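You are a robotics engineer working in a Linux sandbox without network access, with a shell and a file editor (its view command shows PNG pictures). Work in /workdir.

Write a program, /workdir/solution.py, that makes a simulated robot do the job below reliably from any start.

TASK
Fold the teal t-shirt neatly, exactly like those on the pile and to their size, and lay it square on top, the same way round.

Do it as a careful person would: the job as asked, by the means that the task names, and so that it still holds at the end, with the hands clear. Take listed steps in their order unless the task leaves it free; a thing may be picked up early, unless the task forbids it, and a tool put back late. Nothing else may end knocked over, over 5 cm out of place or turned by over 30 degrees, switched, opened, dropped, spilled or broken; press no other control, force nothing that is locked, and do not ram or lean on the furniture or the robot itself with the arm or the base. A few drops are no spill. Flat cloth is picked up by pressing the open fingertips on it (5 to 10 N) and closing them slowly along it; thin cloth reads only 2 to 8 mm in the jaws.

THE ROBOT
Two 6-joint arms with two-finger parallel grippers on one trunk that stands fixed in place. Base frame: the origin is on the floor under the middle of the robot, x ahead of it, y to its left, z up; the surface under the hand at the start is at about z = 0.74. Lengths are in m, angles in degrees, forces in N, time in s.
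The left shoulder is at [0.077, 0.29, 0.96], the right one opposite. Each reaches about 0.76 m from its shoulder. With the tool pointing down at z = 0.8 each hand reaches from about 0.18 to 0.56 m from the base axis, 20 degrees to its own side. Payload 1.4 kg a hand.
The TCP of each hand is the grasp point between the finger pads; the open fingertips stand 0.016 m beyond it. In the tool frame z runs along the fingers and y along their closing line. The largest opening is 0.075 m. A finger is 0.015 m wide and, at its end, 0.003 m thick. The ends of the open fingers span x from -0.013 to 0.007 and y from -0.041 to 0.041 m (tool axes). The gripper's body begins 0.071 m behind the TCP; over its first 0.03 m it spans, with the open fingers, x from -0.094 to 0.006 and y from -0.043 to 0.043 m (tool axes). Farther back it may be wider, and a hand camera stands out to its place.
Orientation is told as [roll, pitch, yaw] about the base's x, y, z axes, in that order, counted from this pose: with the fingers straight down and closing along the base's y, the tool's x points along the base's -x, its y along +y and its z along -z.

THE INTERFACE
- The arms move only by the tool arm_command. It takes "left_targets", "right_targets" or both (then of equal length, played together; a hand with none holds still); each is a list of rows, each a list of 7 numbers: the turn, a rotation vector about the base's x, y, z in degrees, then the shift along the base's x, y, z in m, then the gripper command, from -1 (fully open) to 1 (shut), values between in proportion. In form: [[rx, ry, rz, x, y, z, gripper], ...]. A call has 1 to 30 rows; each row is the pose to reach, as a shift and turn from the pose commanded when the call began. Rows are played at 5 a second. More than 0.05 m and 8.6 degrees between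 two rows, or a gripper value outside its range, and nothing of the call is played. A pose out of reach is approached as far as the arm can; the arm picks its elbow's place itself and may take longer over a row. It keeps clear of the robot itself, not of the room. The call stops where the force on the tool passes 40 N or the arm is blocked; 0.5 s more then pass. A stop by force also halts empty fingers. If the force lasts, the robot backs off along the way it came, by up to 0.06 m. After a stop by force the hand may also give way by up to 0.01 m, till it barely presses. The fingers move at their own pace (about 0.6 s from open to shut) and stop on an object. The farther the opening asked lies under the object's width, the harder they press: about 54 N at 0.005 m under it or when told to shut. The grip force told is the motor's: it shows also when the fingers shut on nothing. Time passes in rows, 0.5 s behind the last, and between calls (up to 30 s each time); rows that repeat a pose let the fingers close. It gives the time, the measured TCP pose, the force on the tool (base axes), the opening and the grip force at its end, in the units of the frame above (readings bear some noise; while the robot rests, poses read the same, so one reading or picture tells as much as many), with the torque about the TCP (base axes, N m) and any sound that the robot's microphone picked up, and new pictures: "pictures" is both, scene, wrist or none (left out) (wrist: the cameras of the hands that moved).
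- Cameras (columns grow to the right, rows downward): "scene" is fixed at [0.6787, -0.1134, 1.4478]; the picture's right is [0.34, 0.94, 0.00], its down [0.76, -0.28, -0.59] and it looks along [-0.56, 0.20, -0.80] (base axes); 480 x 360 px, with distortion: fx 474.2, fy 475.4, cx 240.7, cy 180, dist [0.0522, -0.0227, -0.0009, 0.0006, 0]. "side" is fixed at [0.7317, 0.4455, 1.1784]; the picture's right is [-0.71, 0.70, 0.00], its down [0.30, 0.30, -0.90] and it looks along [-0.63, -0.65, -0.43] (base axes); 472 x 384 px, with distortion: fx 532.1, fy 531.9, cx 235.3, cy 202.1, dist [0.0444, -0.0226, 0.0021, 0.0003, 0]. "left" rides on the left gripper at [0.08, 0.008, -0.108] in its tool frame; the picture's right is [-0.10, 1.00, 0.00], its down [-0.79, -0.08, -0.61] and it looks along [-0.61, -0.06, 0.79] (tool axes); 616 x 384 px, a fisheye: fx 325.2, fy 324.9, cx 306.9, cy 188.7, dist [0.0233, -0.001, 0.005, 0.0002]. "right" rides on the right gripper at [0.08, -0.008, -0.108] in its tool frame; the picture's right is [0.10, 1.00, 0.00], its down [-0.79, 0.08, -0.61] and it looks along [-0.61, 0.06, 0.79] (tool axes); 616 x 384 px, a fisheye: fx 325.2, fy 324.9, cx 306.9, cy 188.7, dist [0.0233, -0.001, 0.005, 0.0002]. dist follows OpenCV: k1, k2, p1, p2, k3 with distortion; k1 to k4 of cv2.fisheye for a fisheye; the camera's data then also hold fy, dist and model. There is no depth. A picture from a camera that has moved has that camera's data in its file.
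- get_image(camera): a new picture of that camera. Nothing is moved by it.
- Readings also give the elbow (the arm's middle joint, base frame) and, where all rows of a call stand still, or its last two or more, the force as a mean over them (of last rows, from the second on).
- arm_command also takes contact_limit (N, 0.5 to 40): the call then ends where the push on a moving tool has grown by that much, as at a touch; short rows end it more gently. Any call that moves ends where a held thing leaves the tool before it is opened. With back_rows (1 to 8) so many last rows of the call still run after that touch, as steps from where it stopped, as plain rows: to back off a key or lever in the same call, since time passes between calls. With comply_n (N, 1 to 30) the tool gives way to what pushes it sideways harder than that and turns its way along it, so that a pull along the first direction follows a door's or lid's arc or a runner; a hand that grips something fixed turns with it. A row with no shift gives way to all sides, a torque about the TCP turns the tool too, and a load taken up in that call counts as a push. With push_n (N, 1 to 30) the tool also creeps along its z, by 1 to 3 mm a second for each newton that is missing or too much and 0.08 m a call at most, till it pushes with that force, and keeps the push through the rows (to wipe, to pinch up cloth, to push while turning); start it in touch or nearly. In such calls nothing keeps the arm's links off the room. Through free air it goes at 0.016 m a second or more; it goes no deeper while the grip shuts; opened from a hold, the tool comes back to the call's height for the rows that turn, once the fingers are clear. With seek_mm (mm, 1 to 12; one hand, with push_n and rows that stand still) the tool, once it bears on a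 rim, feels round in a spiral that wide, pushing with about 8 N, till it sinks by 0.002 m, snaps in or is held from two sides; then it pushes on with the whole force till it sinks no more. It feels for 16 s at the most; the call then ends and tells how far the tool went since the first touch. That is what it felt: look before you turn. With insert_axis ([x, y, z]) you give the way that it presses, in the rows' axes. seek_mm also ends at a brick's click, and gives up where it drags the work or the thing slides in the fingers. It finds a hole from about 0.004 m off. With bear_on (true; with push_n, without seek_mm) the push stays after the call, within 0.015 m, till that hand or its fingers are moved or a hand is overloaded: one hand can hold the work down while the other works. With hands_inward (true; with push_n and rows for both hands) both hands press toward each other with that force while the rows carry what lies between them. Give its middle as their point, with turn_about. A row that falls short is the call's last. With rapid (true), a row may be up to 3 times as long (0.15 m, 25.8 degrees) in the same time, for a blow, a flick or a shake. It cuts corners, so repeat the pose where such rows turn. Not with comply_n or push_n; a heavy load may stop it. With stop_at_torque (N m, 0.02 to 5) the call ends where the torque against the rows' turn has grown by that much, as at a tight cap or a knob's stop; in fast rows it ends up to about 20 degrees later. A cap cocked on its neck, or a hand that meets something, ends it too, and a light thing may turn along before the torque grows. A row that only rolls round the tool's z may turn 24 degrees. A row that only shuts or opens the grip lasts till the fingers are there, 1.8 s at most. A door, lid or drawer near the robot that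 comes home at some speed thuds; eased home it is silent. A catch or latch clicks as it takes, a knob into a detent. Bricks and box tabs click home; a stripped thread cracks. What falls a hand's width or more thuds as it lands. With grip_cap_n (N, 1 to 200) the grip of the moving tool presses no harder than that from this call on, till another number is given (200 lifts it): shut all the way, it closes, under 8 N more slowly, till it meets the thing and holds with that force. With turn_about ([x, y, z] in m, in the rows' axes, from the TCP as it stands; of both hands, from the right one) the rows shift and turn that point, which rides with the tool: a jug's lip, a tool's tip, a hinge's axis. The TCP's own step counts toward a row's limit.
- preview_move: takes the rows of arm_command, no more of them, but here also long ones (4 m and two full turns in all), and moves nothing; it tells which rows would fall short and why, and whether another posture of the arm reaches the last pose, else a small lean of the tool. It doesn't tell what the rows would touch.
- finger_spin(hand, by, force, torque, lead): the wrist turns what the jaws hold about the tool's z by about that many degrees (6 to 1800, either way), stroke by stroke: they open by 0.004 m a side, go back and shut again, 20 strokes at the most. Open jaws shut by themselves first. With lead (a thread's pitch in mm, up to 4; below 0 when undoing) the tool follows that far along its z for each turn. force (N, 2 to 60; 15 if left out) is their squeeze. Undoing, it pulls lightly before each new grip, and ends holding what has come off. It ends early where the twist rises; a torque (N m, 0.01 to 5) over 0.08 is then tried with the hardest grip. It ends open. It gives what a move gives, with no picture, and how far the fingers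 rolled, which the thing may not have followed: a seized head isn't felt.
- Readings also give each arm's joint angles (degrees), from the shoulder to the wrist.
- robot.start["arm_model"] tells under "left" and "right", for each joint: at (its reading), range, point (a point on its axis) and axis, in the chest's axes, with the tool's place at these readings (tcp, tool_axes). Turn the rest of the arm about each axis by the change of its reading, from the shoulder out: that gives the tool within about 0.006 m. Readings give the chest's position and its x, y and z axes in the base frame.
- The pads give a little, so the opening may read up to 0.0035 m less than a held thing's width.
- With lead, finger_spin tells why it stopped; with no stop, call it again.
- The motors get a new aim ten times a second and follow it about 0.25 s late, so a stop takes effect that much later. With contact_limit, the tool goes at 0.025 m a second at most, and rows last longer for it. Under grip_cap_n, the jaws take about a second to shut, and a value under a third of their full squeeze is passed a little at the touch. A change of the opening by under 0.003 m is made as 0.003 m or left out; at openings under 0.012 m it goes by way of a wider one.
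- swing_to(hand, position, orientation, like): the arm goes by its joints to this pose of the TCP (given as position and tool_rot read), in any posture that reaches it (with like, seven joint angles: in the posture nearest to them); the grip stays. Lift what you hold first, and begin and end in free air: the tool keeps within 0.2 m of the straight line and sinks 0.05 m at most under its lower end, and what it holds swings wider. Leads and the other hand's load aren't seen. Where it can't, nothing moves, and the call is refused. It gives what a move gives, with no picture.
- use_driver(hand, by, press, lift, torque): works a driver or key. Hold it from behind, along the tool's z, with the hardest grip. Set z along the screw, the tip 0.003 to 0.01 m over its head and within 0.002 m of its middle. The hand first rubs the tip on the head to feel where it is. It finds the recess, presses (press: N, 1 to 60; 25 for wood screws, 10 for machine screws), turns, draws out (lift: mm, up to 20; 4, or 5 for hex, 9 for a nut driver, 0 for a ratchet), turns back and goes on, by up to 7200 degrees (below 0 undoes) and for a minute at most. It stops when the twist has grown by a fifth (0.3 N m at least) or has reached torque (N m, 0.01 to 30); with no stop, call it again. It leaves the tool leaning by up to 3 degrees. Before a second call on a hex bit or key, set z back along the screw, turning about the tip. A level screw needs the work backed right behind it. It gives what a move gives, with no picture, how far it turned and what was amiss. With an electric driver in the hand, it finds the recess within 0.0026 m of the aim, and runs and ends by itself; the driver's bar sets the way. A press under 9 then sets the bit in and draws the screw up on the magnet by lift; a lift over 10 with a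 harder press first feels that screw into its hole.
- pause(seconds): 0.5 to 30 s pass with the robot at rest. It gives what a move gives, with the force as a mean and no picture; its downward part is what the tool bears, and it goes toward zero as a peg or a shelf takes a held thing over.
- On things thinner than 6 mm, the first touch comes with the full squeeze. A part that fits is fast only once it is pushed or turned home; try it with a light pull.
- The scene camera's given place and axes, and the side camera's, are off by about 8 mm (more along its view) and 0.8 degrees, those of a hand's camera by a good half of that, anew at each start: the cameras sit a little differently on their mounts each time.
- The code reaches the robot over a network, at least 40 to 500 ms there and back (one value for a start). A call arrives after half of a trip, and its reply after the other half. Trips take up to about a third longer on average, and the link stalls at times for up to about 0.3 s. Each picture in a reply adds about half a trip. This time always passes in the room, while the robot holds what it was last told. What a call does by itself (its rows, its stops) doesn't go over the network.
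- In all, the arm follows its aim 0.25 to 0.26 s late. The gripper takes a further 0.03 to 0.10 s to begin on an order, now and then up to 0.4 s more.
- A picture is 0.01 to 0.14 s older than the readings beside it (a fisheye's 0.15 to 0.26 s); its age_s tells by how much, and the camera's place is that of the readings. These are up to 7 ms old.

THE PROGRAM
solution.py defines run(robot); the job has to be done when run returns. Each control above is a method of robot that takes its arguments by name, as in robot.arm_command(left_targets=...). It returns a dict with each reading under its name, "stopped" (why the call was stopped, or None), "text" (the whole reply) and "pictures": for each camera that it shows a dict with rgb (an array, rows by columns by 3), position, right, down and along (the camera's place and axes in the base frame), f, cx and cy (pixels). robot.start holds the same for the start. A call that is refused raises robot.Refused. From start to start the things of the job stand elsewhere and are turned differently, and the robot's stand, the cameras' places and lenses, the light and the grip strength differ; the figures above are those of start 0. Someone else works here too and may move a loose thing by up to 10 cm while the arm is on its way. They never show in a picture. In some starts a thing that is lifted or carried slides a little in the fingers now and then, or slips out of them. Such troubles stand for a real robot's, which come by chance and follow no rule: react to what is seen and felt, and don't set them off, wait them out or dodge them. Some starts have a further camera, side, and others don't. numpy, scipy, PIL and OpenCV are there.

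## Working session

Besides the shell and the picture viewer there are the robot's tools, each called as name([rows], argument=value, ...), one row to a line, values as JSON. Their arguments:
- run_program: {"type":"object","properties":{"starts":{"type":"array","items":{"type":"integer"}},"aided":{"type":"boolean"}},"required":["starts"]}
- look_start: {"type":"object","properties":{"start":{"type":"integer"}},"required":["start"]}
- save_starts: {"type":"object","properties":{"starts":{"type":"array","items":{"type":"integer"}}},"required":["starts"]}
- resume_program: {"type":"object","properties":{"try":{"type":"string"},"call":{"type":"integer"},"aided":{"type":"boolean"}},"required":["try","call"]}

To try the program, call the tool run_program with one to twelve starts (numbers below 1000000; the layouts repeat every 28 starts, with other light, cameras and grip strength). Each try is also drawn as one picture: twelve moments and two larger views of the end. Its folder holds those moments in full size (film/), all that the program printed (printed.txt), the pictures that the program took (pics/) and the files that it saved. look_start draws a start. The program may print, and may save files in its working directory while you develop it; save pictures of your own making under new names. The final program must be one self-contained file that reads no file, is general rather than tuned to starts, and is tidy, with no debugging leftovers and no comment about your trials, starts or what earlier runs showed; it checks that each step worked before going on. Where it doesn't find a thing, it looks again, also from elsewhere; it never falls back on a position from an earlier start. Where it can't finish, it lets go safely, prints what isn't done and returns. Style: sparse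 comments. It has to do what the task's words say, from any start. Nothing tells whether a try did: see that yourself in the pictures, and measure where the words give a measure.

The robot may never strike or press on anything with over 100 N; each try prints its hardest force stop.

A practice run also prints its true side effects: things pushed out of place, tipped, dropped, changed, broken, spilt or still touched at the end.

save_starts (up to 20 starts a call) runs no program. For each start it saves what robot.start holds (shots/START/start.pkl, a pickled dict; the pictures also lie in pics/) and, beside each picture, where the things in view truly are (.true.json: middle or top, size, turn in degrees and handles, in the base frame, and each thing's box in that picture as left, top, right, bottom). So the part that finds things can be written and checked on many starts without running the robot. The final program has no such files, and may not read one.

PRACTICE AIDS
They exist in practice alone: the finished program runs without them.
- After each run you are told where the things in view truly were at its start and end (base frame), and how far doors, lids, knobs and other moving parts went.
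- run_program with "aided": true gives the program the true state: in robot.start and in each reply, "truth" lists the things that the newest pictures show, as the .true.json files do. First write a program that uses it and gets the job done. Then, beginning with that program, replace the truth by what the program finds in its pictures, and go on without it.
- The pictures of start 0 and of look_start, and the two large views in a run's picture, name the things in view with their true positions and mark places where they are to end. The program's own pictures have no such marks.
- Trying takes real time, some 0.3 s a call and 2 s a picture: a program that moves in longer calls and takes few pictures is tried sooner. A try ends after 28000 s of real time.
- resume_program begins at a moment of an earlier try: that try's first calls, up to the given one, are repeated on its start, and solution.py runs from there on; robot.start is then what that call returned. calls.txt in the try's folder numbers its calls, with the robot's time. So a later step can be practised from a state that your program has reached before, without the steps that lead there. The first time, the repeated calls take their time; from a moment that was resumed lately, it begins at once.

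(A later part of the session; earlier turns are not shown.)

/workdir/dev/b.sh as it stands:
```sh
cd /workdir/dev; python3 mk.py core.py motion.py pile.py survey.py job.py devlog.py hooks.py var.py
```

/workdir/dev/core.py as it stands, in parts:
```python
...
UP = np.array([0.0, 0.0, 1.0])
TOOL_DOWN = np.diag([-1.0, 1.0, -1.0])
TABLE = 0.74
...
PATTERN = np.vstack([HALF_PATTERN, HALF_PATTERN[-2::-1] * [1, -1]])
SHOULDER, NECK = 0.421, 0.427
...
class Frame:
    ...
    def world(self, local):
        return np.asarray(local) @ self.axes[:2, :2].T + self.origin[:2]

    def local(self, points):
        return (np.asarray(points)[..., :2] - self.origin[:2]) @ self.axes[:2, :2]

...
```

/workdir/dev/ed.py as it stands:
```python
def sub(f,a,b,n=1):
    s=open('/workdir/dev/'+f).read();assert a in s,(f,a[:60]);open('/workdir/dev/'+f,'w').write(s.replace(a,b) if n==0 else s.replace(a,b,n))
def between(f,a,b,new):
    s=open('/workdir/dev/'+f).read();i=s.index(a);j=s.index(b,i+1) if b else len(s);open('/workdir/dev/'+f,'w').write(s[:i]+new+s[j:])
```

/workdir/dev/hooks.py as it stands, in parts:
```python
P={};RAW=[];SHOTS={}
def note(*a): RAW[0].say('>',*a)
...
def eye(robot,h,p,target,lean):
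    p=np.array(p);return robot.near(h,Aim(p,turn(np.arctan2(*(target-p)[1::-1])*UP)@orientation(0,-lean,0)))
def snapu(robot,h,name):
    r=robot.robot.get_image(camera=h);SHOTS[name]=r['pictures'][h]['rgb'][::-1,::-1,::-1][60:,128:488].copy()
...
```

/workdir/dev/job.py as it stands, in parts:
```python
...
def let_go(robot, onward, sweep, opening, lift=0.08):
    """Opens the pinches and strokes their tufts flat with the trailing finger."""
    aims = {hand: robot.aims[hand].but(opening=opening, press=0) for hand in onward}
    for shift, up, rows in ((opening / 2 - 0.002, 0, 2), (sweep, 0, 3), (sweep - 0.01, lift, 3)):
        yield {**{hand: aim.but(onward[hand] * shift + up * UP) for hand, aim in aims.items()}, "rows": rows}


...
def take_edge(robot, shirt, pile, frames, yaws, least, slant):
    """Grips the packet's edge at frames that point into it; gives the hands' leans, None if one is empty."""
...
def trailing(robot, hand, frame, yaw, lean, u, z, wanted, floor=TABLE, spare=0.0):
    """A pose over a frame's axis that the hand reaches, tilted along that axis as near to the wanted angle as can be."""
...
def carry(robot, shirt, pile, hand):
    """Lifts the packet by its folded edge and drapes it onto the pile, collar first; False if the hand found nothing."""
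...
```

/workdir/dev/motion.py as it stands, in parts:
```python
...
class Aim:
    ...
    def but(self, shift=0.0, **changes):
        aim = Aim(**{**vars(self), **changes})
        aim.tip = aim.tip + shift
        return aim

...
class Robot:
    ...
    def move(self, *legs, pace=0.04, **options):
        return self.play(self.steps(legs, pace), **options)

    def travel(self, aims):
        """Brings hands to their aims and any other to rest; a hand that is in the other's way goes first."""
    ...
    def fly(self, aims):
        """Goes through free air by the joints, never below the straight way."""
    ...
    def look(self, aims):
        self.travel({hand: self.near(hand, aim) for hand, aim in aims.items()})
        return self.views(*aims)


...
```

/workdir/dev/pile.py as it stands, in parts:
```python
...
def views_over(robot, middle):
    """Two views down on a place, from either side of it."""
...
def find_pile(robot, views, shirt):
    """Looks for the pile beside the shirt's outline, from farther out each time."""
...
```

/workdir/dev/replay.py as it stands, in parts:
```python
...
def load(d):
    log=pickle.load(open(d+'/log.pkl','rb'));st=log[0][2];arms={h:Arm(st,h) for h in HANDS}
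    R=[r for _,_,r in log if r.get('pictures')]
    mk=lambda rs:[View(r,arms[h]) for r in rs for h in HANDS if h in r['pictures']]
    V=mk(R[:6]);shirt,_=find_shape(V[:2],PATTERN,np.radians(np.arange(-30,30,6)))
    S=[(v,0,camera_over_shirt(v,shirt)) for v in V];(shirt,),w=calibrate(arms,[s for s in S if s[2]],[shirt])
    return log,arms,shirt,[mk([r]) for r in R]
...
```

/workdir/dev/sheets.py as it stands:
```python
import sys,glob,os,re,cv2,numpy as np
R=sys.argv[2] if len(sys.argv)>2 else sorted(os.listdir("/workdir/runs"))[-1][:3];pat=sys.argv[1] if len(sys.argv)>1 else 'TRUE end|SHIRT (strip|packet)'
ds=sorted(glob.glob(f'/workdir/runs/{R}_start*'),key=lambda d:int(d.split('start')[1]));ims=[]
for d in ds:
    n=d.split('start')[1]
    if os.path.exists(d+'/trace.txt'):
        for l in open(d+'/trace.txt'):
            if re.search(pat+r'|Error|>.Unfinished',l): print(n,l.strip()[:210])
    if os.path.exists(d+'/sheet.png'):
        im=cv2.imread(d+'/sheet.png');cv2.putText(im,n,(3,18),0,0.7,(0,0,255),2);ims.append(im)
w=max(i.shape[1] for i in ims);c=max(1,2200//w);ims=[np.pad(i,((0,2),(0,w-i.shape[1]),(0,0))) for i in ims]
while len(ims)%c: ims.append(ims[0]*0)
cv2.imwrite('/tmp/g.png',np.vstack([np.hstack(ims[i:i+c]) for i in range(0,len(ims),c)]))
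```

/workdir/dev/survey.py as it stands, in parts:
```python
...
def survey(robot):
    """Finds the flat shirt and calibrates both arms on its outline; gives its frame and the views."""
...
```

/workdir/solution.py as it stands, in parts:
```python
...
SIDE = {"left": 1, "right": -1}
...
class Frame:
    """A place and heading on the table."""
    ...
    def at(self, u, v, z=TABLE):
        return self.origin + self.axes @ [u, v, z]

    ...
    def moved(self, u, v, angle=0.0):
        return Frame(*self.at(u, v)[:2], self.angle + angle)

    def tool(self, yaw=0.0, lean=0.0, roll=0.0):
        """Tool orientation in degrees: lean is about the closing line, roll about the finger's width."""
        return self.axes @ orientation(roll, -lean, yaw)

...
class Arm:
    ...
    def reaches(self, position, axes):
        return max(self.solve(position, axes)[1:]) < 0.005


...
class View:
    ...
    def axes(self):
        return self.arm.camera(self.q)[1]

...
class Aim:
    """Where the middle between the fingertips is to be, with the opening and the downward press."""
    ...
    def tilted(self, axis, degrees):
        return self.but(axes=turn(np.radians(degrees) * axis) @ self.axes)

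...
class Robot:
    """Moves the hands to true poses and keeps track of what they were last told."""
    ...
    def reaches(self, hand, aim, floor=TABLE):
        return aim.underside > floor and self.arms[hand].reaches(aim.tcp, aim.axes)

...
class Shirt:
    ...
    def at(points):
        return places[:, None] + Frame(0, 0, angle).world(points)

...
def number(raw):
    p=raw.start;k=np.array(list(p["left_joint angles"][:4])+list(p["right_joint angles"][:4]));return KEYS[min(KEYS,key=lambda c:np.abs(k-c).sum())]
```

run_program(starts=[0,1,2,3,4,5,6,7,8,9,10,11], aided=true)

```text
start 0: the program ran to its end; ended at 245 s after 88 calls; force stops 0; side effects: none; picture: runs/031_start0/film.png
truly, at the start (base frame, m): teal t-shirt middle [0.448, 0.027, 0.742], its own corners (two of the hem, then the upper outer ends) [[0.228, -0.154, 0.742], [0.206, 0.178, 0.742], [0.545, 0.287, 0.743], [0.58, -0.217, 0.743]], the middle of its top edge [0.65, 0.041, 0.742], 100% lying open; folded teal t-shirt middle [0.368, -0.428, 0.792], turned -64.0 degrees; folded teal t-shirt middle [0.378, -0.43, 0.771], turned -63.0 degrees; folded teal t-shirt middle [0.37, -0.428, 0.75], turned -66.0 degrees
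truly, at the end (base frame, m): teal t-shirt middle [0.361, -0.439, 0.818], its own corners (two of the hem, then the upper outer ends) [[0.418, -0.368, 0.82], [0.446, -0.417, 0.806], [0.407, -0.394, 0.816], [0.435, -0.437, 0.821]], the middle of its top edge [0.463, -0.388, 0.804], 28% lying open; folded teal t-shirt middle [0.368, -0.428, 0.792], turned -64.0 degrees; folded teal t-shirt middle [0.378, -0.43, 0.771], turned -63.0 degrees; folded teal t-shirt middle [0.37, -0.428, 0.75], turned -66.0 degrees

start 1: the program ran to its end; ended at 225 s after 87 calls; force stops 0; side effects: none; picture: runs/031_start1/film.png
truly, at the start (base frame, m): teal t-shirt middle [0.503, 0.077, 0.742], its own corners (two of the hem, then the upper outer ends) [[0.309, -0.132, 0.742], [0.243, 0.195, 0.742], [0.566, 0.347, 0.743], [0.665, -0.148, 0.743]], the middle of its top edge [0.702, 0.117, 0.742], 100% lying open; folded teal t-shirt middle [0.385, -0.306, 0.792], turned -118.0 degrees; folded teal t-shirt middle [0.391, -0.308, 0.771], turned -117.0 degrees; folded teal t-shirt middle [0.388, -0.301, 0.75], turned -119.0 degrees
truly, at the end (base frame, m): teal t-shirt middle [0.393, -0.304, 0.818], its own corners (two of the hem, then the upper outer ends) [[0.498, -0.282, 0.812], [0.417, -0.395, 0.804], [0.463, -0.322, 0.81], [0.445, -0.352, 0.805]], the middle of its top edge [0.487, -0.368, 0.798], 29% lying open; folded teal t-shirt middle [0.385, -0.306, 0.792], turned -118.0 degrees; folded teal t-shirt middle [0.391, -0.308, 0.771], turned -117.0 degrees; folded teal t-shirt middle [0.388, -0.301, 0.75], turned -119.0 degrees

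start 2: the program ran to its end; ended at 252 s after 87 calls; force stops 0; side effects: none; picture: runs/031_start2/film.png
truly, at the start (base frame, m): teal t-shirt middle [0.555, 0.153, 0.742], its own corners (two of the hem, then the upper outer ends) [[0.351, -0.046, 0.742], [0.301, 0.283, 0.742], [0.631, 0.419, 0.743], [0.706, -0.08, 0.743]], the middle of its top edge [0.756, 0.183, 0.742], 100% lying open; folded teal t-shirt middle [0.562, -0.273, 0.792], turned -106.0 degrees; folded teal t-shirt middle [0.571, -0.281, 0.771], turned -105.0 degrees; folded teal t-shirt middle [0.566, -0.273, 0.75], turned -107.0 degrees
truly, at the end (base frame, m): teal t-shirt middle [0.572, -0.268, 0.822], its own corners (two of the hem, then the upper outer ends) [[0.664, -0.257, 0.812], [0.654, -0.312, 0.813], [0.625, -0.275, 0.831], [0.619, -0.313, 0.814]], the middle of its top edge [0.679, -0.29, 0.81], 25% lying open; folded teal t-shirt middle [0.562, -0.273, 0.792], turned -106.0 degrees; folded teal t-shirt middle [0.571, -0.281, 0.771], turned -105.0 degrees; folded teal t-shirt middle [0.566, -0.273, 0.75], turned -107.0 degrees

start 3: the program ran to its end; ended at 246 s after 95 calls; force stops 0; side effects: none; picture: runs/031_start3/film.png
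truly, at the start (base frame, m): teal t-shirt middle [0.432, 0.071, 0.742], its own corners (two of the hem, then the upper outer ends) [[0.187, -0.075, 0.742], [0.215, 0.257, 0.742], [0.568, 0.313, 0.743], [0.525, -0.19, 0.743]], the middle of its top edge [0.634, 0.054, 0.742], 100% lying open; folded teal t-shirt middle [0.345, -0.4, 0.792], turned -115.0 degrees; folded teal t-shirt middle [0.351, -0.403, 0.771], turned -114.0 degrees; folded teal t-shirt middle [0.348, -0.394, 0.75], turned -117.0 degrees
truly, at the end (base frame, m): teal t-shirt middle [0.36, -0.39, 0.819], its own corners (two of the hem, then the upper outer ends) [[0.447, -0.408, 0.813], [0.436, -0.452, 0.811], [0.432, -0.396, 0.82], [0.383, -0.457, 0.819]], the middle of its top edge [0.475, -0.404, 0.822], 26% lying open; folded teal t-shirt middle [0.345, -0.4, 0.792], turned -115.0 degrees; folded teal t-shirt middle [0.351, -0.403, 0.771], turned -114.0 degrees; folded teal t-shirt middle [0.348, -0.394, 0.75], turned -117.0 degrees

start 4: the program ran to its end; ended at 236 s after 89 calls; force stops 0; side effects: none; picture: runs/031_start4/film.png
truly, at the start (base frame, m): teal t-shirt middle [0.507, 0.106, 0.742], its own corners (two of the hem, then the upper outer ends) [[0.258, -0.033, 0.742], [0.296, 0.298, 0.742], [0.65, 0.344, 0.743], [0.592, -0.158, 0.743]], the middle of its top edge [0.709, 0.083, 0.742], 100% lying open; folded teal t-shirt middle [0.398, -0.348, 0.792], turned -78.0 degrees; folded teal t-shirt middle [0.41, -0.343, 0.771], turned -77.0 degrees; folded teal t-shirt middle [0.403, -0.338, 0.75], turned -79.0 degrees
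truly, at the end (base frame, m): teal t-shirt middle [0.415, -0.355, 0.821], its own corners (two of the hem, then the upper outer ends) [[0.527, -0.295, 0.792], [0.516, -0.353, 0.812], [0.455, -0.334, 0.834], [0.476, -0.401, 0.812]], the middle of its top edge [0.51, -0.37, 0.825], 23% lying open; folded teal t-shirt middle [0.398, -0.348, 0.792], turned -78.0 degrees; folded teal t-shirt middle [0.41, -0.343, 0.771], turned -77.0 degrees; folded teal t-shirt middle [0.403, -0.338, 0.75], turned -79.0 degrees

start 5: the program ran to its end; ended at 250 s after 80 calls; force stops 0; side effects: none; picture: runs/031_start5/film.png
truly, at the start (base frame, m): teal t-shirt middle [0.485, 0.113, 0.742], its own corners (two of the hem, then the upper outer ends) [[0.255, -0.055, 0.742], [0.252, 0.278, 0.742], [0.597, 0.366, 0.743], [0.602, -0.138, 0.743]], the middle of its top edge [0.688, 0.115, 0.742], 100% lying open; folded teal t-shirt middle [0.334, -0.321, 0.792], turned -74.0 degrees; folded teal t-shirt middle [0.346, -0.319, 0.771], turned -72.0 degrees; folded teal t-shirt middle [0.338, -0.313, 0.75], turned -75.0 degrees
truly, at the end (base frame, m): teal t-shirt middle [0.314, -0.328, 0.819], its own corners (two of the hem, then the upper outer ends) [[0.388, -0.287, 0.804], [0.387, -0.322, 0.808], [0.372, -0.301, 0.824], [0.392, -0.345, 0.817]], the middle of its top edge [0.424, -0.292, 0.813], 25% lying open; folded teal t-shirt middle [0.334, -0.321, 0.792], turned -74.0 degrees; folded teal t-shirt middle [0.346, -0.319, 0.771], turned -72.0 degrees; folded teal t-shirt middle [0.338, -0.313, 0.75], turned -75.0 degrees

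start 6: the program ran to its end; ended at 258 s after 98 calls; force stops 0; side effects: none; picture: runs/031_start6/film.png
truly, at the start (base frame, m): teal t-shirt middle [0.513, -0.094, 0.742], its own corners (two of the hem, then the upper outer ends) [[0.283, -0.263, 0.742], [0.28, 0.07, 0.742], [0.625, 0.16, 0.743], [0.631, -0.345, 0.743]], the middle of its top edge [0.716, -0.092, 0.742], 100% lying open; folded teal t-shirt middle [0.525, -0.467, 0.792], turned -84.0 degrees
truly, at the end (base frame, m): teal t-shirt middle [0.52, -0.471, 0.817], its own corners (two of the hem, then the upper outer ends) [[0.611, -0.433, 0.809], [0.618, -0.466, 0.808], [0.572, -0.47, 0.827], [0.571, -0.511, 0.819]], the middle of its top edge [0.627, -0.463, 0.831], 26% lying open; folded teal t-shirt middle [0.525, -0.467, 0.792], turned -84.0 degrees; folded teal t-shirt middle [0.538, -0.463, 0.771], turned -83.0 degrees; folded teal t-shirt middle [0.531, -0.46, 0.75], turned -86.0 degrees

start 7: the program ran to its end; ended at 240 s after 87 calls; force stops 0; side effects: none; picture: runs/031_start7/film.png
truly, at the start (base frame, m): teal t-shirt middle [0.464, 0.094, 0.742], its own corners (two of the hem, then the upper outer ends) [[0.279, -0.124, 0.742], [0.199, 0.199, 0.742], [0.515, 0.366, 0.743], [0.636, -0.124, 0.743]], the middle of its top edge [0.661, 0.142, 0.742], 100% lying open; folded teal t-shirt middle [0.432, -0.331, 0.792], turned -116.0 degrees; folded teal t-shirt middle [0.438, -0.333, 0.771], turned -114.0 degrees; folded teal t-shirt middle [0.435, -0.325, 0.75], turned -117.0 degrees
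truly, at the end (base frame, m): teal t-shirt middle [0.442, -0.326, 0.819], its own corners (two of the hem, then the upper outer ends) [[0.542, -0.295, 0.81], [0.529, -0.392, 0.806], [0.518, -0.326, 0.825], [0.485, -0.378, 0.819]], the middle of its top edge [0.535, -0.387, 0.807], 27% lying open; folded teal t-shirt middle [0.432, -0.33, 0.792], turned -116.0 degrees; folded teal t-shirt middle [0.438, -0.333, 0.771], turned -114.0 degrees; folded teal t-shirt middle [0.435, -0.325, 0.75], turned -117.0 degrees

start 8: the program ran to its end; ended at 231 s after 87 calls; force stops 0; side effects: none; picture: runs/031_start8/film.png
truly, at the start (base frame, m): teal t-shirt middle [0.537, 0.097, 0.742], its own corners (two of the hem, then the upper outer ends) [[0.326, -0.095, 0.742], [0.288, 0.236, 0.742], [0.623, 0.36, 0.743], [0.68, -0.141, 0.743]], the middle of its top edge [0.739, 0.12, 0.742], 100% lying open; folded teal t-shirt middle [0.505, -0.303, 0.792], turned -98.0 degrees; folded teal t-shirt middle [0.515, -0.312, 0.771], turned -97.0 degrees; folded teal t-shirt middle [0.509, -0.308, 0.75], turned -100.0 degrees
truly, at the end (base frame, m): teal t-shirt middle [0.508, -0.293, 0.819], its own corners (two of the hem, then the upper outer ends) [[0.585, -0.267, 0.808], [0.605, -0.309, 0.81], [0.559, -0.29, 0.82], [0.543, -0.342, 0.812]], the middle of its top edge [0.624, -0.287, 0.808], 25% lying open; folded teal t-shirt middle [0.505, -0.303, 0.792], turned -98.0 degrees; folded teal t-shirt middle [0.515, -0.312, 0.771], turned -97.0 degrees; folded teal t-shirt middle [0.509, -0.308, 0.75], turned -100.0 degrees

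start 9: the program ran to its end; ended at 290 s after 98 calls; force stops 0; side effects: none; picture: runs/031_start9/film.png
truly, at the start (base frame, m): teal t-shirt middle [0.464, 0.131, 0.742], its own corners (two of the hem, then the upper outer ends) [[0.25, -0.057, 0.742], [0.218, 0.275, 0.742], [0.554, 0.394, 0.743], [0.603, -0.109, 0.743]], the middle of its top edge [0.666, 0.151, 0.742], 100% lying open; folded teal t-shirt middle [0.523, -0.334, 0.792], turned -98.0 degrees; folded teal t-shirt middle [0.533, -0.343, 0.771], turned -97.0 degrees; folded teal t-shirt middle [0.527, -0.338, 0.75], turned -100.0 degrees
truly, at the end (base frame, m): teal t-shirt middle [0.527, -0.327, 0.818], its own corners (two of the hem, then the upper outer ends) [[0.62, -0.323, 0.808], [0.624, -0.354, 0.812], [0.571, -0.335, 0.834], [0.575, -0.385, 0.816]], the middle of its top edge [0.633, -0.336, 0.832], 25% lying open; folded teal t-shirt middle [0.522, -0.333, 0.792], turned -98.0 degrees; folded teal t-shirt middle [0.533, -0.343, 0.771], turned -97.0 degrees; folded teal t-shirt middle [0.527, -0.338, 0.75], turned -100.0 degrees

start 10: the program ran to its end; ended at 220 s after 82 calls; force stops 0; side effects: none; picture: runs/031_start10/film.png
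truly, at the start (base frame, m): teal t-shirt middle [0.484, 0.074, 0.742], its own corners (two of the hem, then the upper outer ends) [[0.213, -0.015, 0.742], [0.313, 0.302, 0.742], [0.669, 0.28, 0.743], [0.517, -0.201, 0.743]], the middle of its top edge [0.677, 0.013, 0.742], 100% lying open; folded teal t-shirt middle [0.34, -0.431, 0.792], turned -76.0 degrees; folded teal t-shirt middle [0.351, -0.427, 0.771], turned -75.0 degrees; folded teal t-shirt middle [0.344, -0.422, 0.75], turned -77.0 degrees
truly, at the end (base frame, m): teal t-shirt middle [0.349, -0.44, 0.819], its own corners (two of the hem, then the upper outer ends) [[0.437, -0.388, 0.808], [0.446, -0.478, 0.809], [0.393, -0.428, 0.822], [0.399, -0.469, 0.819]], the middle of its top edge [0.456, -0.427, 0.802], 27% lying open; folded teal t-shirt middle [0.34, -0.431, 0.792], turned -76.0 degrees; folded teal t-shirt middle [0.351, -0.427, 0.771], turned -75.0 degrees; folded teal t-shirt middle [0.344, -0.422, 0.75], turned -77.0 degrees

start 11: the program ran to its end; ended at 225 s after 87 calls; force stops 0; side effects: none; picture: runs/031_start11/film.png
truly, at the start (base frame, m): teal t-shirt middle [0.457, 0.138, 0.742], its own corners (two of the hem, then the upper outer ends) [[0.275, -0.081, 0.742], [0.191, 0.241, 0.742], [0.504, 0.412, 0.743], [0.632, -0.077, 0.743]], the middle of its top edge [0.653, 0.19, 0.742], 100% lying open; folded teal t-shirt middle [0.4, -0.312, 0.792], turned -107.0 degrees; folded teal t-shirt middle [0.408, -0.32, 0.771], turned -106.0 degrees; folded teal t-shirt middle [0.404, -0.312, 0.75], turned -108.0 degrees
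truly, at the end (base frame, m): teal t-shirt middle [0.398, -0.305, 0.819], its own corners (two of the hem, then the upper outer ends) [[0.481, -0.286, 0.808], [0.461, -0.381, 0.81], [0.477, -0.292, 0.819], [0.457, -0.342, 0.803]], the middle of its top edge [0.513, -0.337, 0.806], 28% lying open; folded teal t-shirt middle [0.4, -0.312, 0.792], turned -107.0 degrees; folded teal t-shirt middle [0.408, -0.32, 0.771], turned -106.0 degrees; folded teal t-shirt middle [0.404, -0.312, 0.75], turned -108.0 degrees
```

```bash
cd /workdir/dev; python3 sheets.py '^> (TRUE end|PILE err|tilts)' | sed 's/> tilts \(-\?90\).*/yaw \1/' | tr '\n' ' ' | sed 's/ \([0-9]*\) yaw/\n\1 yaw/g; s/[0-9]* > //g; s/own.*0\.2[0-9] moved/mv/' 
```

```text
0 yaw -90 PILE err [-11.   2.] 0.1 [208. 177.] 0.796 TRUE end top 0.838 c [-11, -7] neck [103, -6] cor [[-108, -86], [98, -105], [93, 89], [-118, 63]] mv [-0. -0.] 
```

View /tmp/g.png

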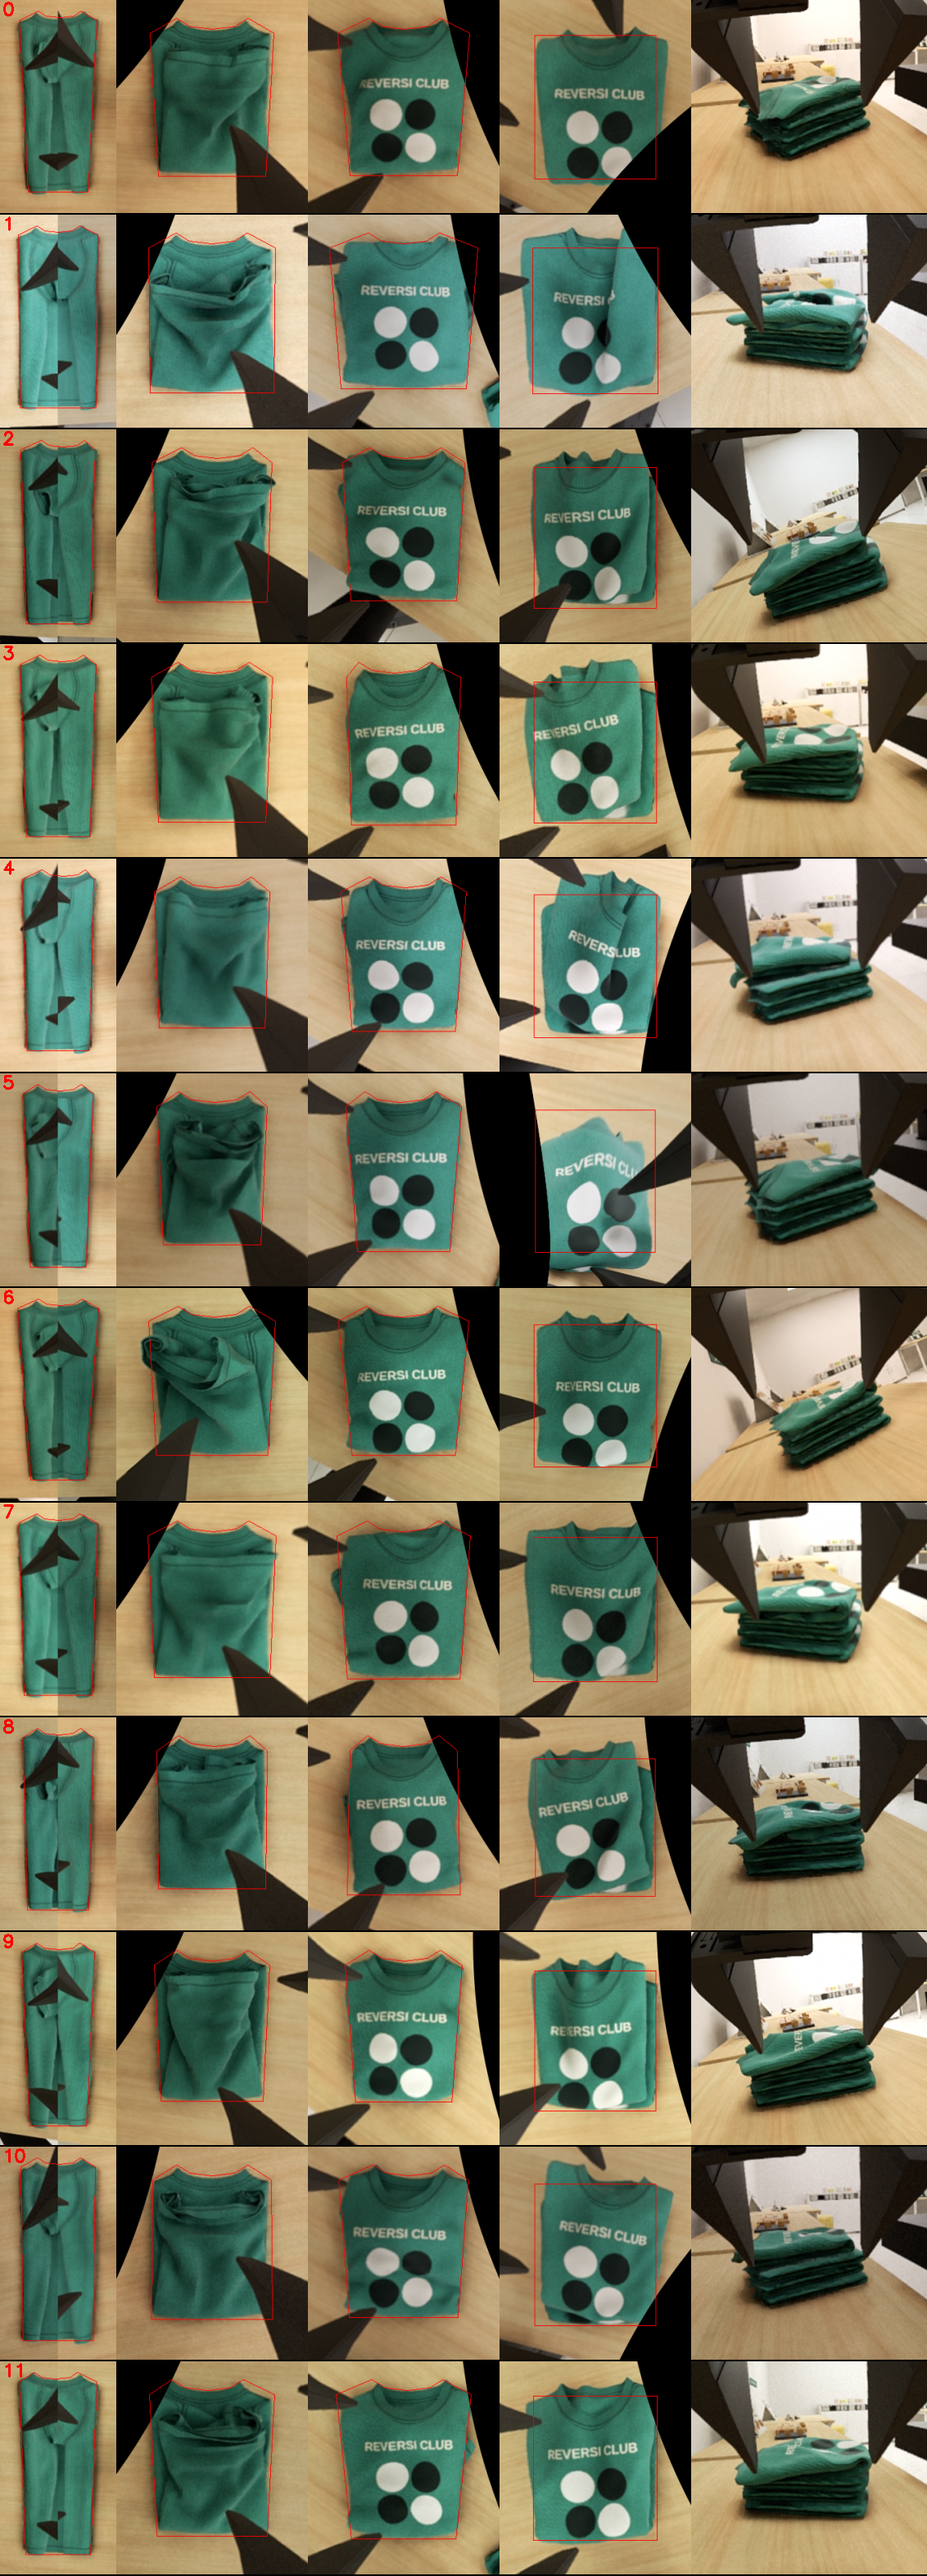

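```bash
cd /workdir/dev; cat lib.py | head -30; cat > t11.py <<'E'
import sys,pickle,types,numpy as np
sys.path.insert(0,'/workdir');import solution as S
from solution import *
raw=types.SimpleNamespace(start=pickle.load(open('/workdir/shots/17/start.pkl','rb')));R=Robot(raw)
def cost(x,y,h):
    f=Frame(x,y,np.radians(h)).moved(-0.105,0);worst=0
    for u,z,tilt in ((.25,.235,5),(.24,.19,10),(.19,.12,20),(.025,.02,15),(-.02,.05,15)):
        for hand,side in SIDE.items():
            g=f.moved(0,side*0.05)
            for c,t,m in sorted((abs(t)+2*abs(m),t,m) for t in range(-20,41,10) for m in (0,10,20)):
                if R.reaches(hand,Aim(g.at(u,0,0.8+z),g.tool(-90*side,33+m),0).tilted(-g.axes[:,1],tilt+t),0.8): break
            else: return 99
            worst=max(worst,c)
    return worst
for h in (-28,0,26):
    print('heading',h,'  y:',*['%5.2f'%y for y in np.arange(0,-0.41,-0.05)])
    for x in (0.3,0.35,0.4,0.45,0.5,0.55): print('     x %.2f    '%x,*['%5d'%cost(x,y,h) for y in np.arange(0,-0.41,-0.05)])
E
time python3 t11.py; python3 sheets.py '^> (TRUE end|PILE err)' | sed 's/own.*moved/mv/; s/> //' | paste - - | cut -c1-200
```

```text
from kin import *
import pickle,json,glob,os
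exec(open('/workdir/dev/cam.py').read())
def shot(s): return pickle.load(open(f'/workdir/shots/{s}/start.pkl','rb'))
def truth(s):
    sh=None;pl=None
    for f in glob.glob(f'/workdir/shots/{s}/pics/*.true.json'):
        for x in json.load(open(f))['things']:
            if 'neck' in x: sh=x
            elif pl is None or x['centre'][2]>pl['centre'][2]: pl=x
    return sh,pl
def loadpic(f):
    d=json.load(open(f[:-4]+'.json')); d['rgb']=cv2.imread(f)[:,:,::-1].copy(); return d
exec(open('/workdir/dev/seg.py').read())
from scipy.optimize import least_squares
HALF=np.array([[0,.1665],[.2602,.165],[.2453,.2045],[.332,.2585],[.342,.253],[.397,.153],[.429,.074],[.443,.052],[.431,.033],[.427,0]])
def poly(h): return np.vstack([h,h[-2::-1]*[1,-1]])
def sdist(P,poly):
    a=poly;b=np.roll(poly,-1,0);d=b-a
    t=np.clip(((P[:,None]-a)*d).sum(2)/(d*d).sum(1),0,1)
    e=P[:,None]-(a+t[...,None]*d);D=np.linalg.norm(e,axis=2);k=D.argmin(1);i=np.arange(len(P))
    return D[i,k]*np.sign(d[k,0]*e[i,k,1]-d[k,1]*e[i,k,0])
PL=poly(HALF)
heading -28   y:  0.00 -0.05 -0.10 -0.15 -0.20 -0.25 -0.30 -0.35 -0.40
     x 0.30        20    20    30    40    40    99    99    99    99
     x 0.35        30    30    40    40    99    99    99    99    99
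     x 0.40        40    40    40    99    99    99    99    99    99
     x 0.45        40    99    99    99    99    99    99    99    99
     x 0.50        99    99    99    99    99    99    99    99    99
     x 0.55        99    99    99    99    99    99    99    99    99
heading 0   y:  0.00 -0.05 -0.10 -0.15 -0.20 -0.25 -0.30 -0.35 -0.40
     x 0.30         0     0    10    20    30    99    99    99    99
     x 0.35        10    10    20    30    40    60    99    99    99
     x 0.40        20    20    30    40    60    80    99    99    99
     x 0.45        30    30    40    60    80    99    99    99    99
     x 0.50        40    40    80    99    99    99    99    99    99
     x 0.55        99    99    99    99    99    99    99    99    99
heading 26   y:  0.00 -0.05 -0.10 -0.15 -0.20 -0.25 -0.30 -0.35 -0.40
     x 0.30        20    10    10    99    99    99    99    99    99
     x 0.35        30    20    20    99    99    99    99    99    99
     x 0.40        30    30    30    99    99    99    99    99    99
     x 0.45        40    40    40    99    99    99    99    99    99
     x 0.50        99    99    99    99    99    99    99    99    99
     x 0.55        99    99    99    99    99    99    99    99    99
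0 PILE err [-11.   2.] 0.1 [208. 177.] 0.796	0 TRUE end top 0.838 c [-11, -7] neck [103, -6] cor [[-108, -86], [98, -105], [93, 89], [-118, 63]] mv [-0. -0.]
1 PILE err [-3.  1.] 1.2 [211. 182.] 0.794	1 TRUE end top 0.843 c [6, 6] neck [119, -7] cor [[112, -79], [107, 109], [-99, 91], [-78, -87]] mv [-0. -0.]
2 PILE err [ 2. -0.] 1.1 [205. 179.] 0.804	2 TRUE end top 0.851 c [8, 8] neck [117, 16] cor [[120, -73], [102, 103], [-90, 81], [-87, -63]] mv [-0. -0.]
3 PILE err [ 2. -0.] 1.1 [205. 179.] 0.8	3 TRUE end top 0.847 c [9, 15] neck [120, 51] cor [[130, -56], [97, 112], [-106, 79], [-72, -66]] mv [-0. -0.]
4 PILE err [-9.  2.] 1.0 [207. 178.] 0.796	4 TRUE end top 0.855 c [15, -10] neck [105, -45] cor [[-95, -74], [101, -94], [125, 48], [-65, 66]] mv [-0. -0.]
5 PILE err [-10.  -1.] 1.7 [207. 176.] 0.796	5 TRUE end top 0.845 c [-21, -1] neck [95, 3] cor [[-122, -75], [94, -85], [86, 82], [-126, 64]] mv [-0. -0.]
6 PILE err [14.  2.] 2.6 [206. 179.] 0.796	6 TRUE end top 0.847 c [-5, -3] neck [102, -7] cor [[-102, -80], [93, -97], [91, 87], [-102, 76]] mv [-0. -0.]
7 PILE err [-11.  -4.] 0.8 [209. 181.] 0.796	7 TRUE end top 0.841 c [7, 8] neck [118, -6] cor [[106, -103], [106, 100], [-102, 78], [-73, -60]] mv [-0.  1.]
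8 PILE err [-13.  -8.] 0.9 [200. 174.] 0.81	8 TRUE end top 0.845 c [2, 10] neck [116, 32] cor [[-76, -82], [130, -52], [98, 104], [-112, 70]] mv [-0. -0.]
9 PILE err [-13.  -6.] 0.4 [204. 178.] 0.8	9 TRUE end top 0.849 c [4, 7] neck [110, 12] cor [[109, -70], [96, 101], [-96, 73], [-91, -72]] mv [-1.  1.]
10 PILE err [-3. -6.] 0.0 [205. 176.] 0.8	10 TRUE end top 0.846 c [7, -11] neck [114, -24] cor [[-107, -81], [93, -119], [124, 65], [-78, 77]] mv [-0. -0.]
11 PILE err [-12. -11.] -1.1 [209. 180.] 0.794	11 TRUE end top 0.843 c [-4, 6] neck [115, 9] cor [[112, -89], [88, 109], [-106, 77], [-98, -79]] mv [-0. -0.]
real	0m17.826s
user	0m17.845s
sys	0m0.068s
```

```bash
cd /workdir/dev; cat > e12.py <<'E'

def piles(raw):
    for _,_,r in raw.log[::-1]:
        L=[t for t in r.get('truth') or [] if t['name'].startswith('folded')]
        if len(L)==3: return [(np.round(np.array(t['centre'][:2])*1e3).astype(int).tolist(),t['yaw']) for t in sorted(L,key=lambda t:-t['centre'][2])]
def experiment(raw):
    RAW.append(raw);P.update(VARIANTS.get(number(raw),{}));robot=Robot(raw)
    frame,views=survey(robot);pile=find_pile(robot,views,frame.world(PATTERN));note('P0',piles(raw))
    f=Frame(*pile.middle[:2],np.radians(-20));F=P['F']
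    def at(f):
        a=next(a for a in (Aim(f.at(0,0,pile.top+0.003),f.tool(0,l)) for l in range(0,40,3)) if robot.reaches('right',a));return a
    a=at(f);b=at(Frame(f.origin[0]+0.1,f.origin[1]+0.0,f.angle+np.radians(P['turn'])))
    robot.travel({'right':a.but(0.07*UP)})
    robot.move({'right':a.but(0.01*UP),'rows':3},{'right':a.but(press=F),'rows':4},{})
    robot.move({'right':b.but(press=F),'rows':10},{})
    robot.move({'right':b.but(0.01*UP),'rows':4},{'right':b.but(0.08*UP)})
    v=views_over(robot,b.tip);robot.look({'right':Aim([0.3,-0.4,1.0],TOOL_DOWN)});note('P1',F,P['turn'],piles(raw))
E
cat > var.py <<'E'
VARIANTS={45:{'F':4,'turn':0},73:{'F':8,'turn':0},101:{'F':14,'turn':0},129:{'F':8,'turn':25}}
E
python3 mk.py core.py motion.py pile.py survey.py job.py devlog.py hooks.py e12.py var.py
```

```text
40 keys
```

run_program(starts=[45,73,101,129], aided=true)

```text
start 45: the program ran to its end; ended at 67 s after 27 calls; force stops 0; side effects: prize pile was pushed out of place; picture: runs/032_start45/film.png
truly, at the start (base frame, m): teal t-shirt middle [0.448, 0.002, 0.742], its own corners (two of the hem, then the upper outer ends) [[0.203, -0.143, 0.742], [0.232, 0.189, 0.742], [0.585, 0.243, 0.743], [0.54, -0.259, 0.743]], the middle of its top edge [0.65, -0.016, 0.742], 100% lying open; folded teal t-shirt middle [0.407, -0.444, 0.792], turned -76.0 degrees; folded teal t-shirt middle [0.419, -0.44, 0.771], turned -75.0 degrees; folded teal t-shirt middle [0.412, -0.434, 0.75], turned -77.0 degrees
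truly, at the end (base frame, m): teal t-shirt middle [0.448, 0.002, 0.742], its own corners (two of the hem, then the upper outer ends) [[0.203, -0.143, 0.742], [0.232, 0.189, 0.742], [0.585, 0.243, 0.743], [0.54, -0.259, 0.743]], the middle of its top edge [0.65, -0.016, 0.742], 100% lying open; folded teal t-shirt middle [0.426, -0.438, 0.771], turned -76.0 degrees; folded teal t-shirt middle [0.479, -0.44, 0.792], turned -81.0 degrees; folded teal t-shirt middle [0.418, -0.433, 0.75], turned -78.0 degrees

start 73: the program ran to its end; ended at 61 s after 27 calls; force stops 0; side effects: prize pile was pushed out of place; picture: runs/032_start73/film.png
truly, at the start (base frame, m): teal t-shirt middle [0.448, 0.002, 0.742], its own corners (two of the hem, then the upper outer ends) [[0.203, -0.143, 0.742], [0.232, 0.189, 0.742], [0.585, 0.243, 0.743], [0.54, -0.259, 0.743]], the middle of its top edge [0.65, -0.016, 0.742], 100% lying open; folded teal t-shirt middle [0.407, -0.444, 0.792], turned -76.0 degrees; folded teal t-shirt middle [0.419, -0.44, 0.771], turned -75.0 degrees; folded teal t-shirt middle [0.412, -0.434, 0.75], turned -77.0 degrees
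truly, at the end (base frame, m): teal t-shirt middle [0.448, 0.002, 0.742], its own corners (two of the hem, then the upper outer ends) [[0.203, -0.143, 0.742], [0.232, 0.189, 0.742], [0.585, 0.243, 0.743], [0.54, -0.259, 0.743]], the middle of its top edge [0.65, -0.016, 0.742], 100% lying open; folded teal t-shirt middle [0.473, -0.439, 0.792], turned -83.0 degrees; folded teal t-shirt middle [0.477, -0.434, 0.771], turned -81.0 degrees; folded teal t-shirt middle [0.469, -0.43, 0.75], turned -83.0 degrees

start 101: the program ran to its end; ended at 65 s after 27 calls; force stops 0; side effects: none; picture: runs/032_start101/film.png
truly, at the start (base frame, m): teal t-shirt middle [0.448, 0.002, 0.742], its own corners (two of the hem, then the upper outer ends) [[0.203, -0.143, 0.742], [0.232, 0.189, 0.742], [0.585, 0.243, 0.743], [0.54, -0.259, 0.743]], the middle of its top edge [0.65, -0.016, 0.742], 100% lying open; folded teal t-shirt middle [0.407, -0.444, 0.792], turned -76.0 degrees; folded teal t-shirt middle [0.419, -0.44, 0.771], turned -75.0 degrees; folded teal t-shirt middle [0.412, -0.434, 0.75], turned -77.0 degrees
truly, at the end (base frame, m): teal t-shirt middle [0.448, 0.002, 0.742], its own corners (two of the hem, then the upper outer ends) [[0.203, -0.143, 0.742], [0.232, 0.189, 0.742], [0.585, 0.243, 0.743], [0.54, -0.259, 0.743]], the middle of its top edge [0.65, -0.016, 0.742], 100% lying open; folded teal t-shirt middle [0.471, -0.439, 0.792], turned -82.0 degrees; folded teal t-shirt middle [0.466, -0.436, 0.771], turned -79.0 degrees; folded teal t-shirt middle [0.457, -0.431, 0.75], turned -82.0 degrees

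start 129: the program ran to its end; ended at 61 s after 27 calls; force stops 0; side effects: prize pile was pushed out of place; picture: runs/032_start129/film.png
truly, at the start (base frame, m): teal t-shirt middle [0.448, 0.002, 0.742], its own corners (two of the hem, then the upper outer ends) [[0.203, -0.143, 0.742], [0.232, 0.189, 0.742], [0.585, 0.243, 0.743], [0.54, -0.259, 0.743]], the middle of its top edge [0.65, -0.016, 0.742], 100% lying open; folded teal t-shirt middle [0.407, -0.444, 0.792], turned -76.0 degrees; folded teal t-shirt middle [0.419, -0.44, 0.771], turned -75.0 degrees; folded teal t-shirt middle [0.412, -0.434, 0.75], turned -77.0 degrees
truly, at the end (base frame, m): teal t-shirt middle [0.448, 0.002, 0.742], its own corners (two of the hem, then the upper outer ends) [[0.203, -0.143, 0.742], [0.232, 0.189, 0.742], [0.585, 0.243, 0.743], [0.54, -0.259, 0.743]], the middle of its top edge [0.65, -0.016, 0.742], 100% lying open; folded teal t-shirt middle [0.461, -0.443, 0.792], turned -69.0 degrees; folded teal t-shirt middle [0.47, -0.444, 0.771], turned -68.0 degrees; folded teal t-shirt middle [0.462, -0.439, 0.75], turned -70.0 degrees
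```

save_starts(starts=[29,30,31,32,36,37])

```text
shots/29: start.pkl, pics/000_scene.true.json, pics/000_right.true.json, pics/000_left.true.json, pics/000_side.true.json
shots/30: start.pkl, pics/000_scene.true.json, pics/000_right.true.json, pics/000_left.true.json, pics/000_side.true.json
shots/31: start.pkl, pics/000_scene.true.json, pics/000_right.true.json, pics/000_left.true.json, pics/000_side.true.json
shots/32: start.pkl, pics/000_scene.true.json, pics/000_right.true.json, pics/000_left.true.json, pics/000_side.true.json
shots/36: start.pkl, pics/000_scene.true.json, pics/000_right.true.json, pics/000_left.true.json, pics/000_side.true.json
shots/37: start.pkl, pics/000_scene.true.json, pics/000_right.true.json, pics/000_left.true.json, pics/000_side.true.json
```

```bash
cd /workdir/dev; python3 - <<'E'
from ed import *
between('job.py','def carry','def fold_and_stack','''def carry(robot, shirt, pile, hand):
    """Lifts the packet by its folded edge and drapes it onto the pile, collar first; False if the hand found nothing."""
    crease, collar = shirt.sizes[0], shirt.sizes[3]
    yaw = 90 if pile.frame.local(robot.arms[hand].points[0])[1] < 0 else -90
    off, T = -np.sign(yaw) * P.get("gx", 0.008), P.get("T", 30)
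    frame, goal = shirt.frame.moved(crease, off, (collar - P.get("cb", 0.003)) / (NECK - crease)), pile.frame.moved(0, off)
    lift = [trailing(robot, hand, frame, yaw, 0, u, TABLE + z, tilt) for u, z, tilt in P.get("lift", ((.04, .04, 20), (.06, .15, T), (.09, .29, T)))]
    path = [trailing(robot, hand, goal, yaw, 0, u, pile.top + z, min(T, 30 + 250 * z), pile.top, 0.04 * (u < 0.05))
            for u, z in P.get("path", ((.28, .24), (.265, .19), (.205, .11), (.13, .06), (.07, .035), (.025, .02)))]
    note("tilts", yaw, [np.degrees(np.arcsin(a.axes[:, 2] @ pile.frame.axes[:, :2])).round().astype(int).tolist() for a in path])  # dev
    P["w"] = P.get("w2", 0.06)  # dev
    if not take_edge(robot, shirt, pile, {hand: frame}, {hand: yaw}, 0, 15):
        return False
    robot.move(*[{hand: aim} for aim in lift], {"rows": 2})
    robot.fly({'left': eye(robot, 'left', lift[-1].tip + [0.10, 0.24, -0.10], lift[-1].tip, 50)}); snapu(robot, 'left', 'ready')  # dev
    robot.move({hand: path[0]}, {"rows": 8}, pace=0.025)
    robot.move(*[{hand: aim} for aim in path[1:]], pace=0.049)
    robot.move(*let_go(robot, {hand: -pile.frame.axes[:, 0]}, 0.04, 0.035, 0.1))
    return True


''')
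E
cat > var.py <<'E'
A={'T':30};B={'T':60,'w2':0.074,'lift':((.04,.03,35),(.05,.10,60),(.07,.2,65),(.09,.29,65))}
VARIANTS={None:{'nv':1,'du':0.012,'show':('up','ready','end','side')}, **{k:A for k in (1,2,3,4,8,9)}, **{k+28:B for k in (1,2,3,4,8,9)}}
E
./b.sh
```

```text
46 keys
```

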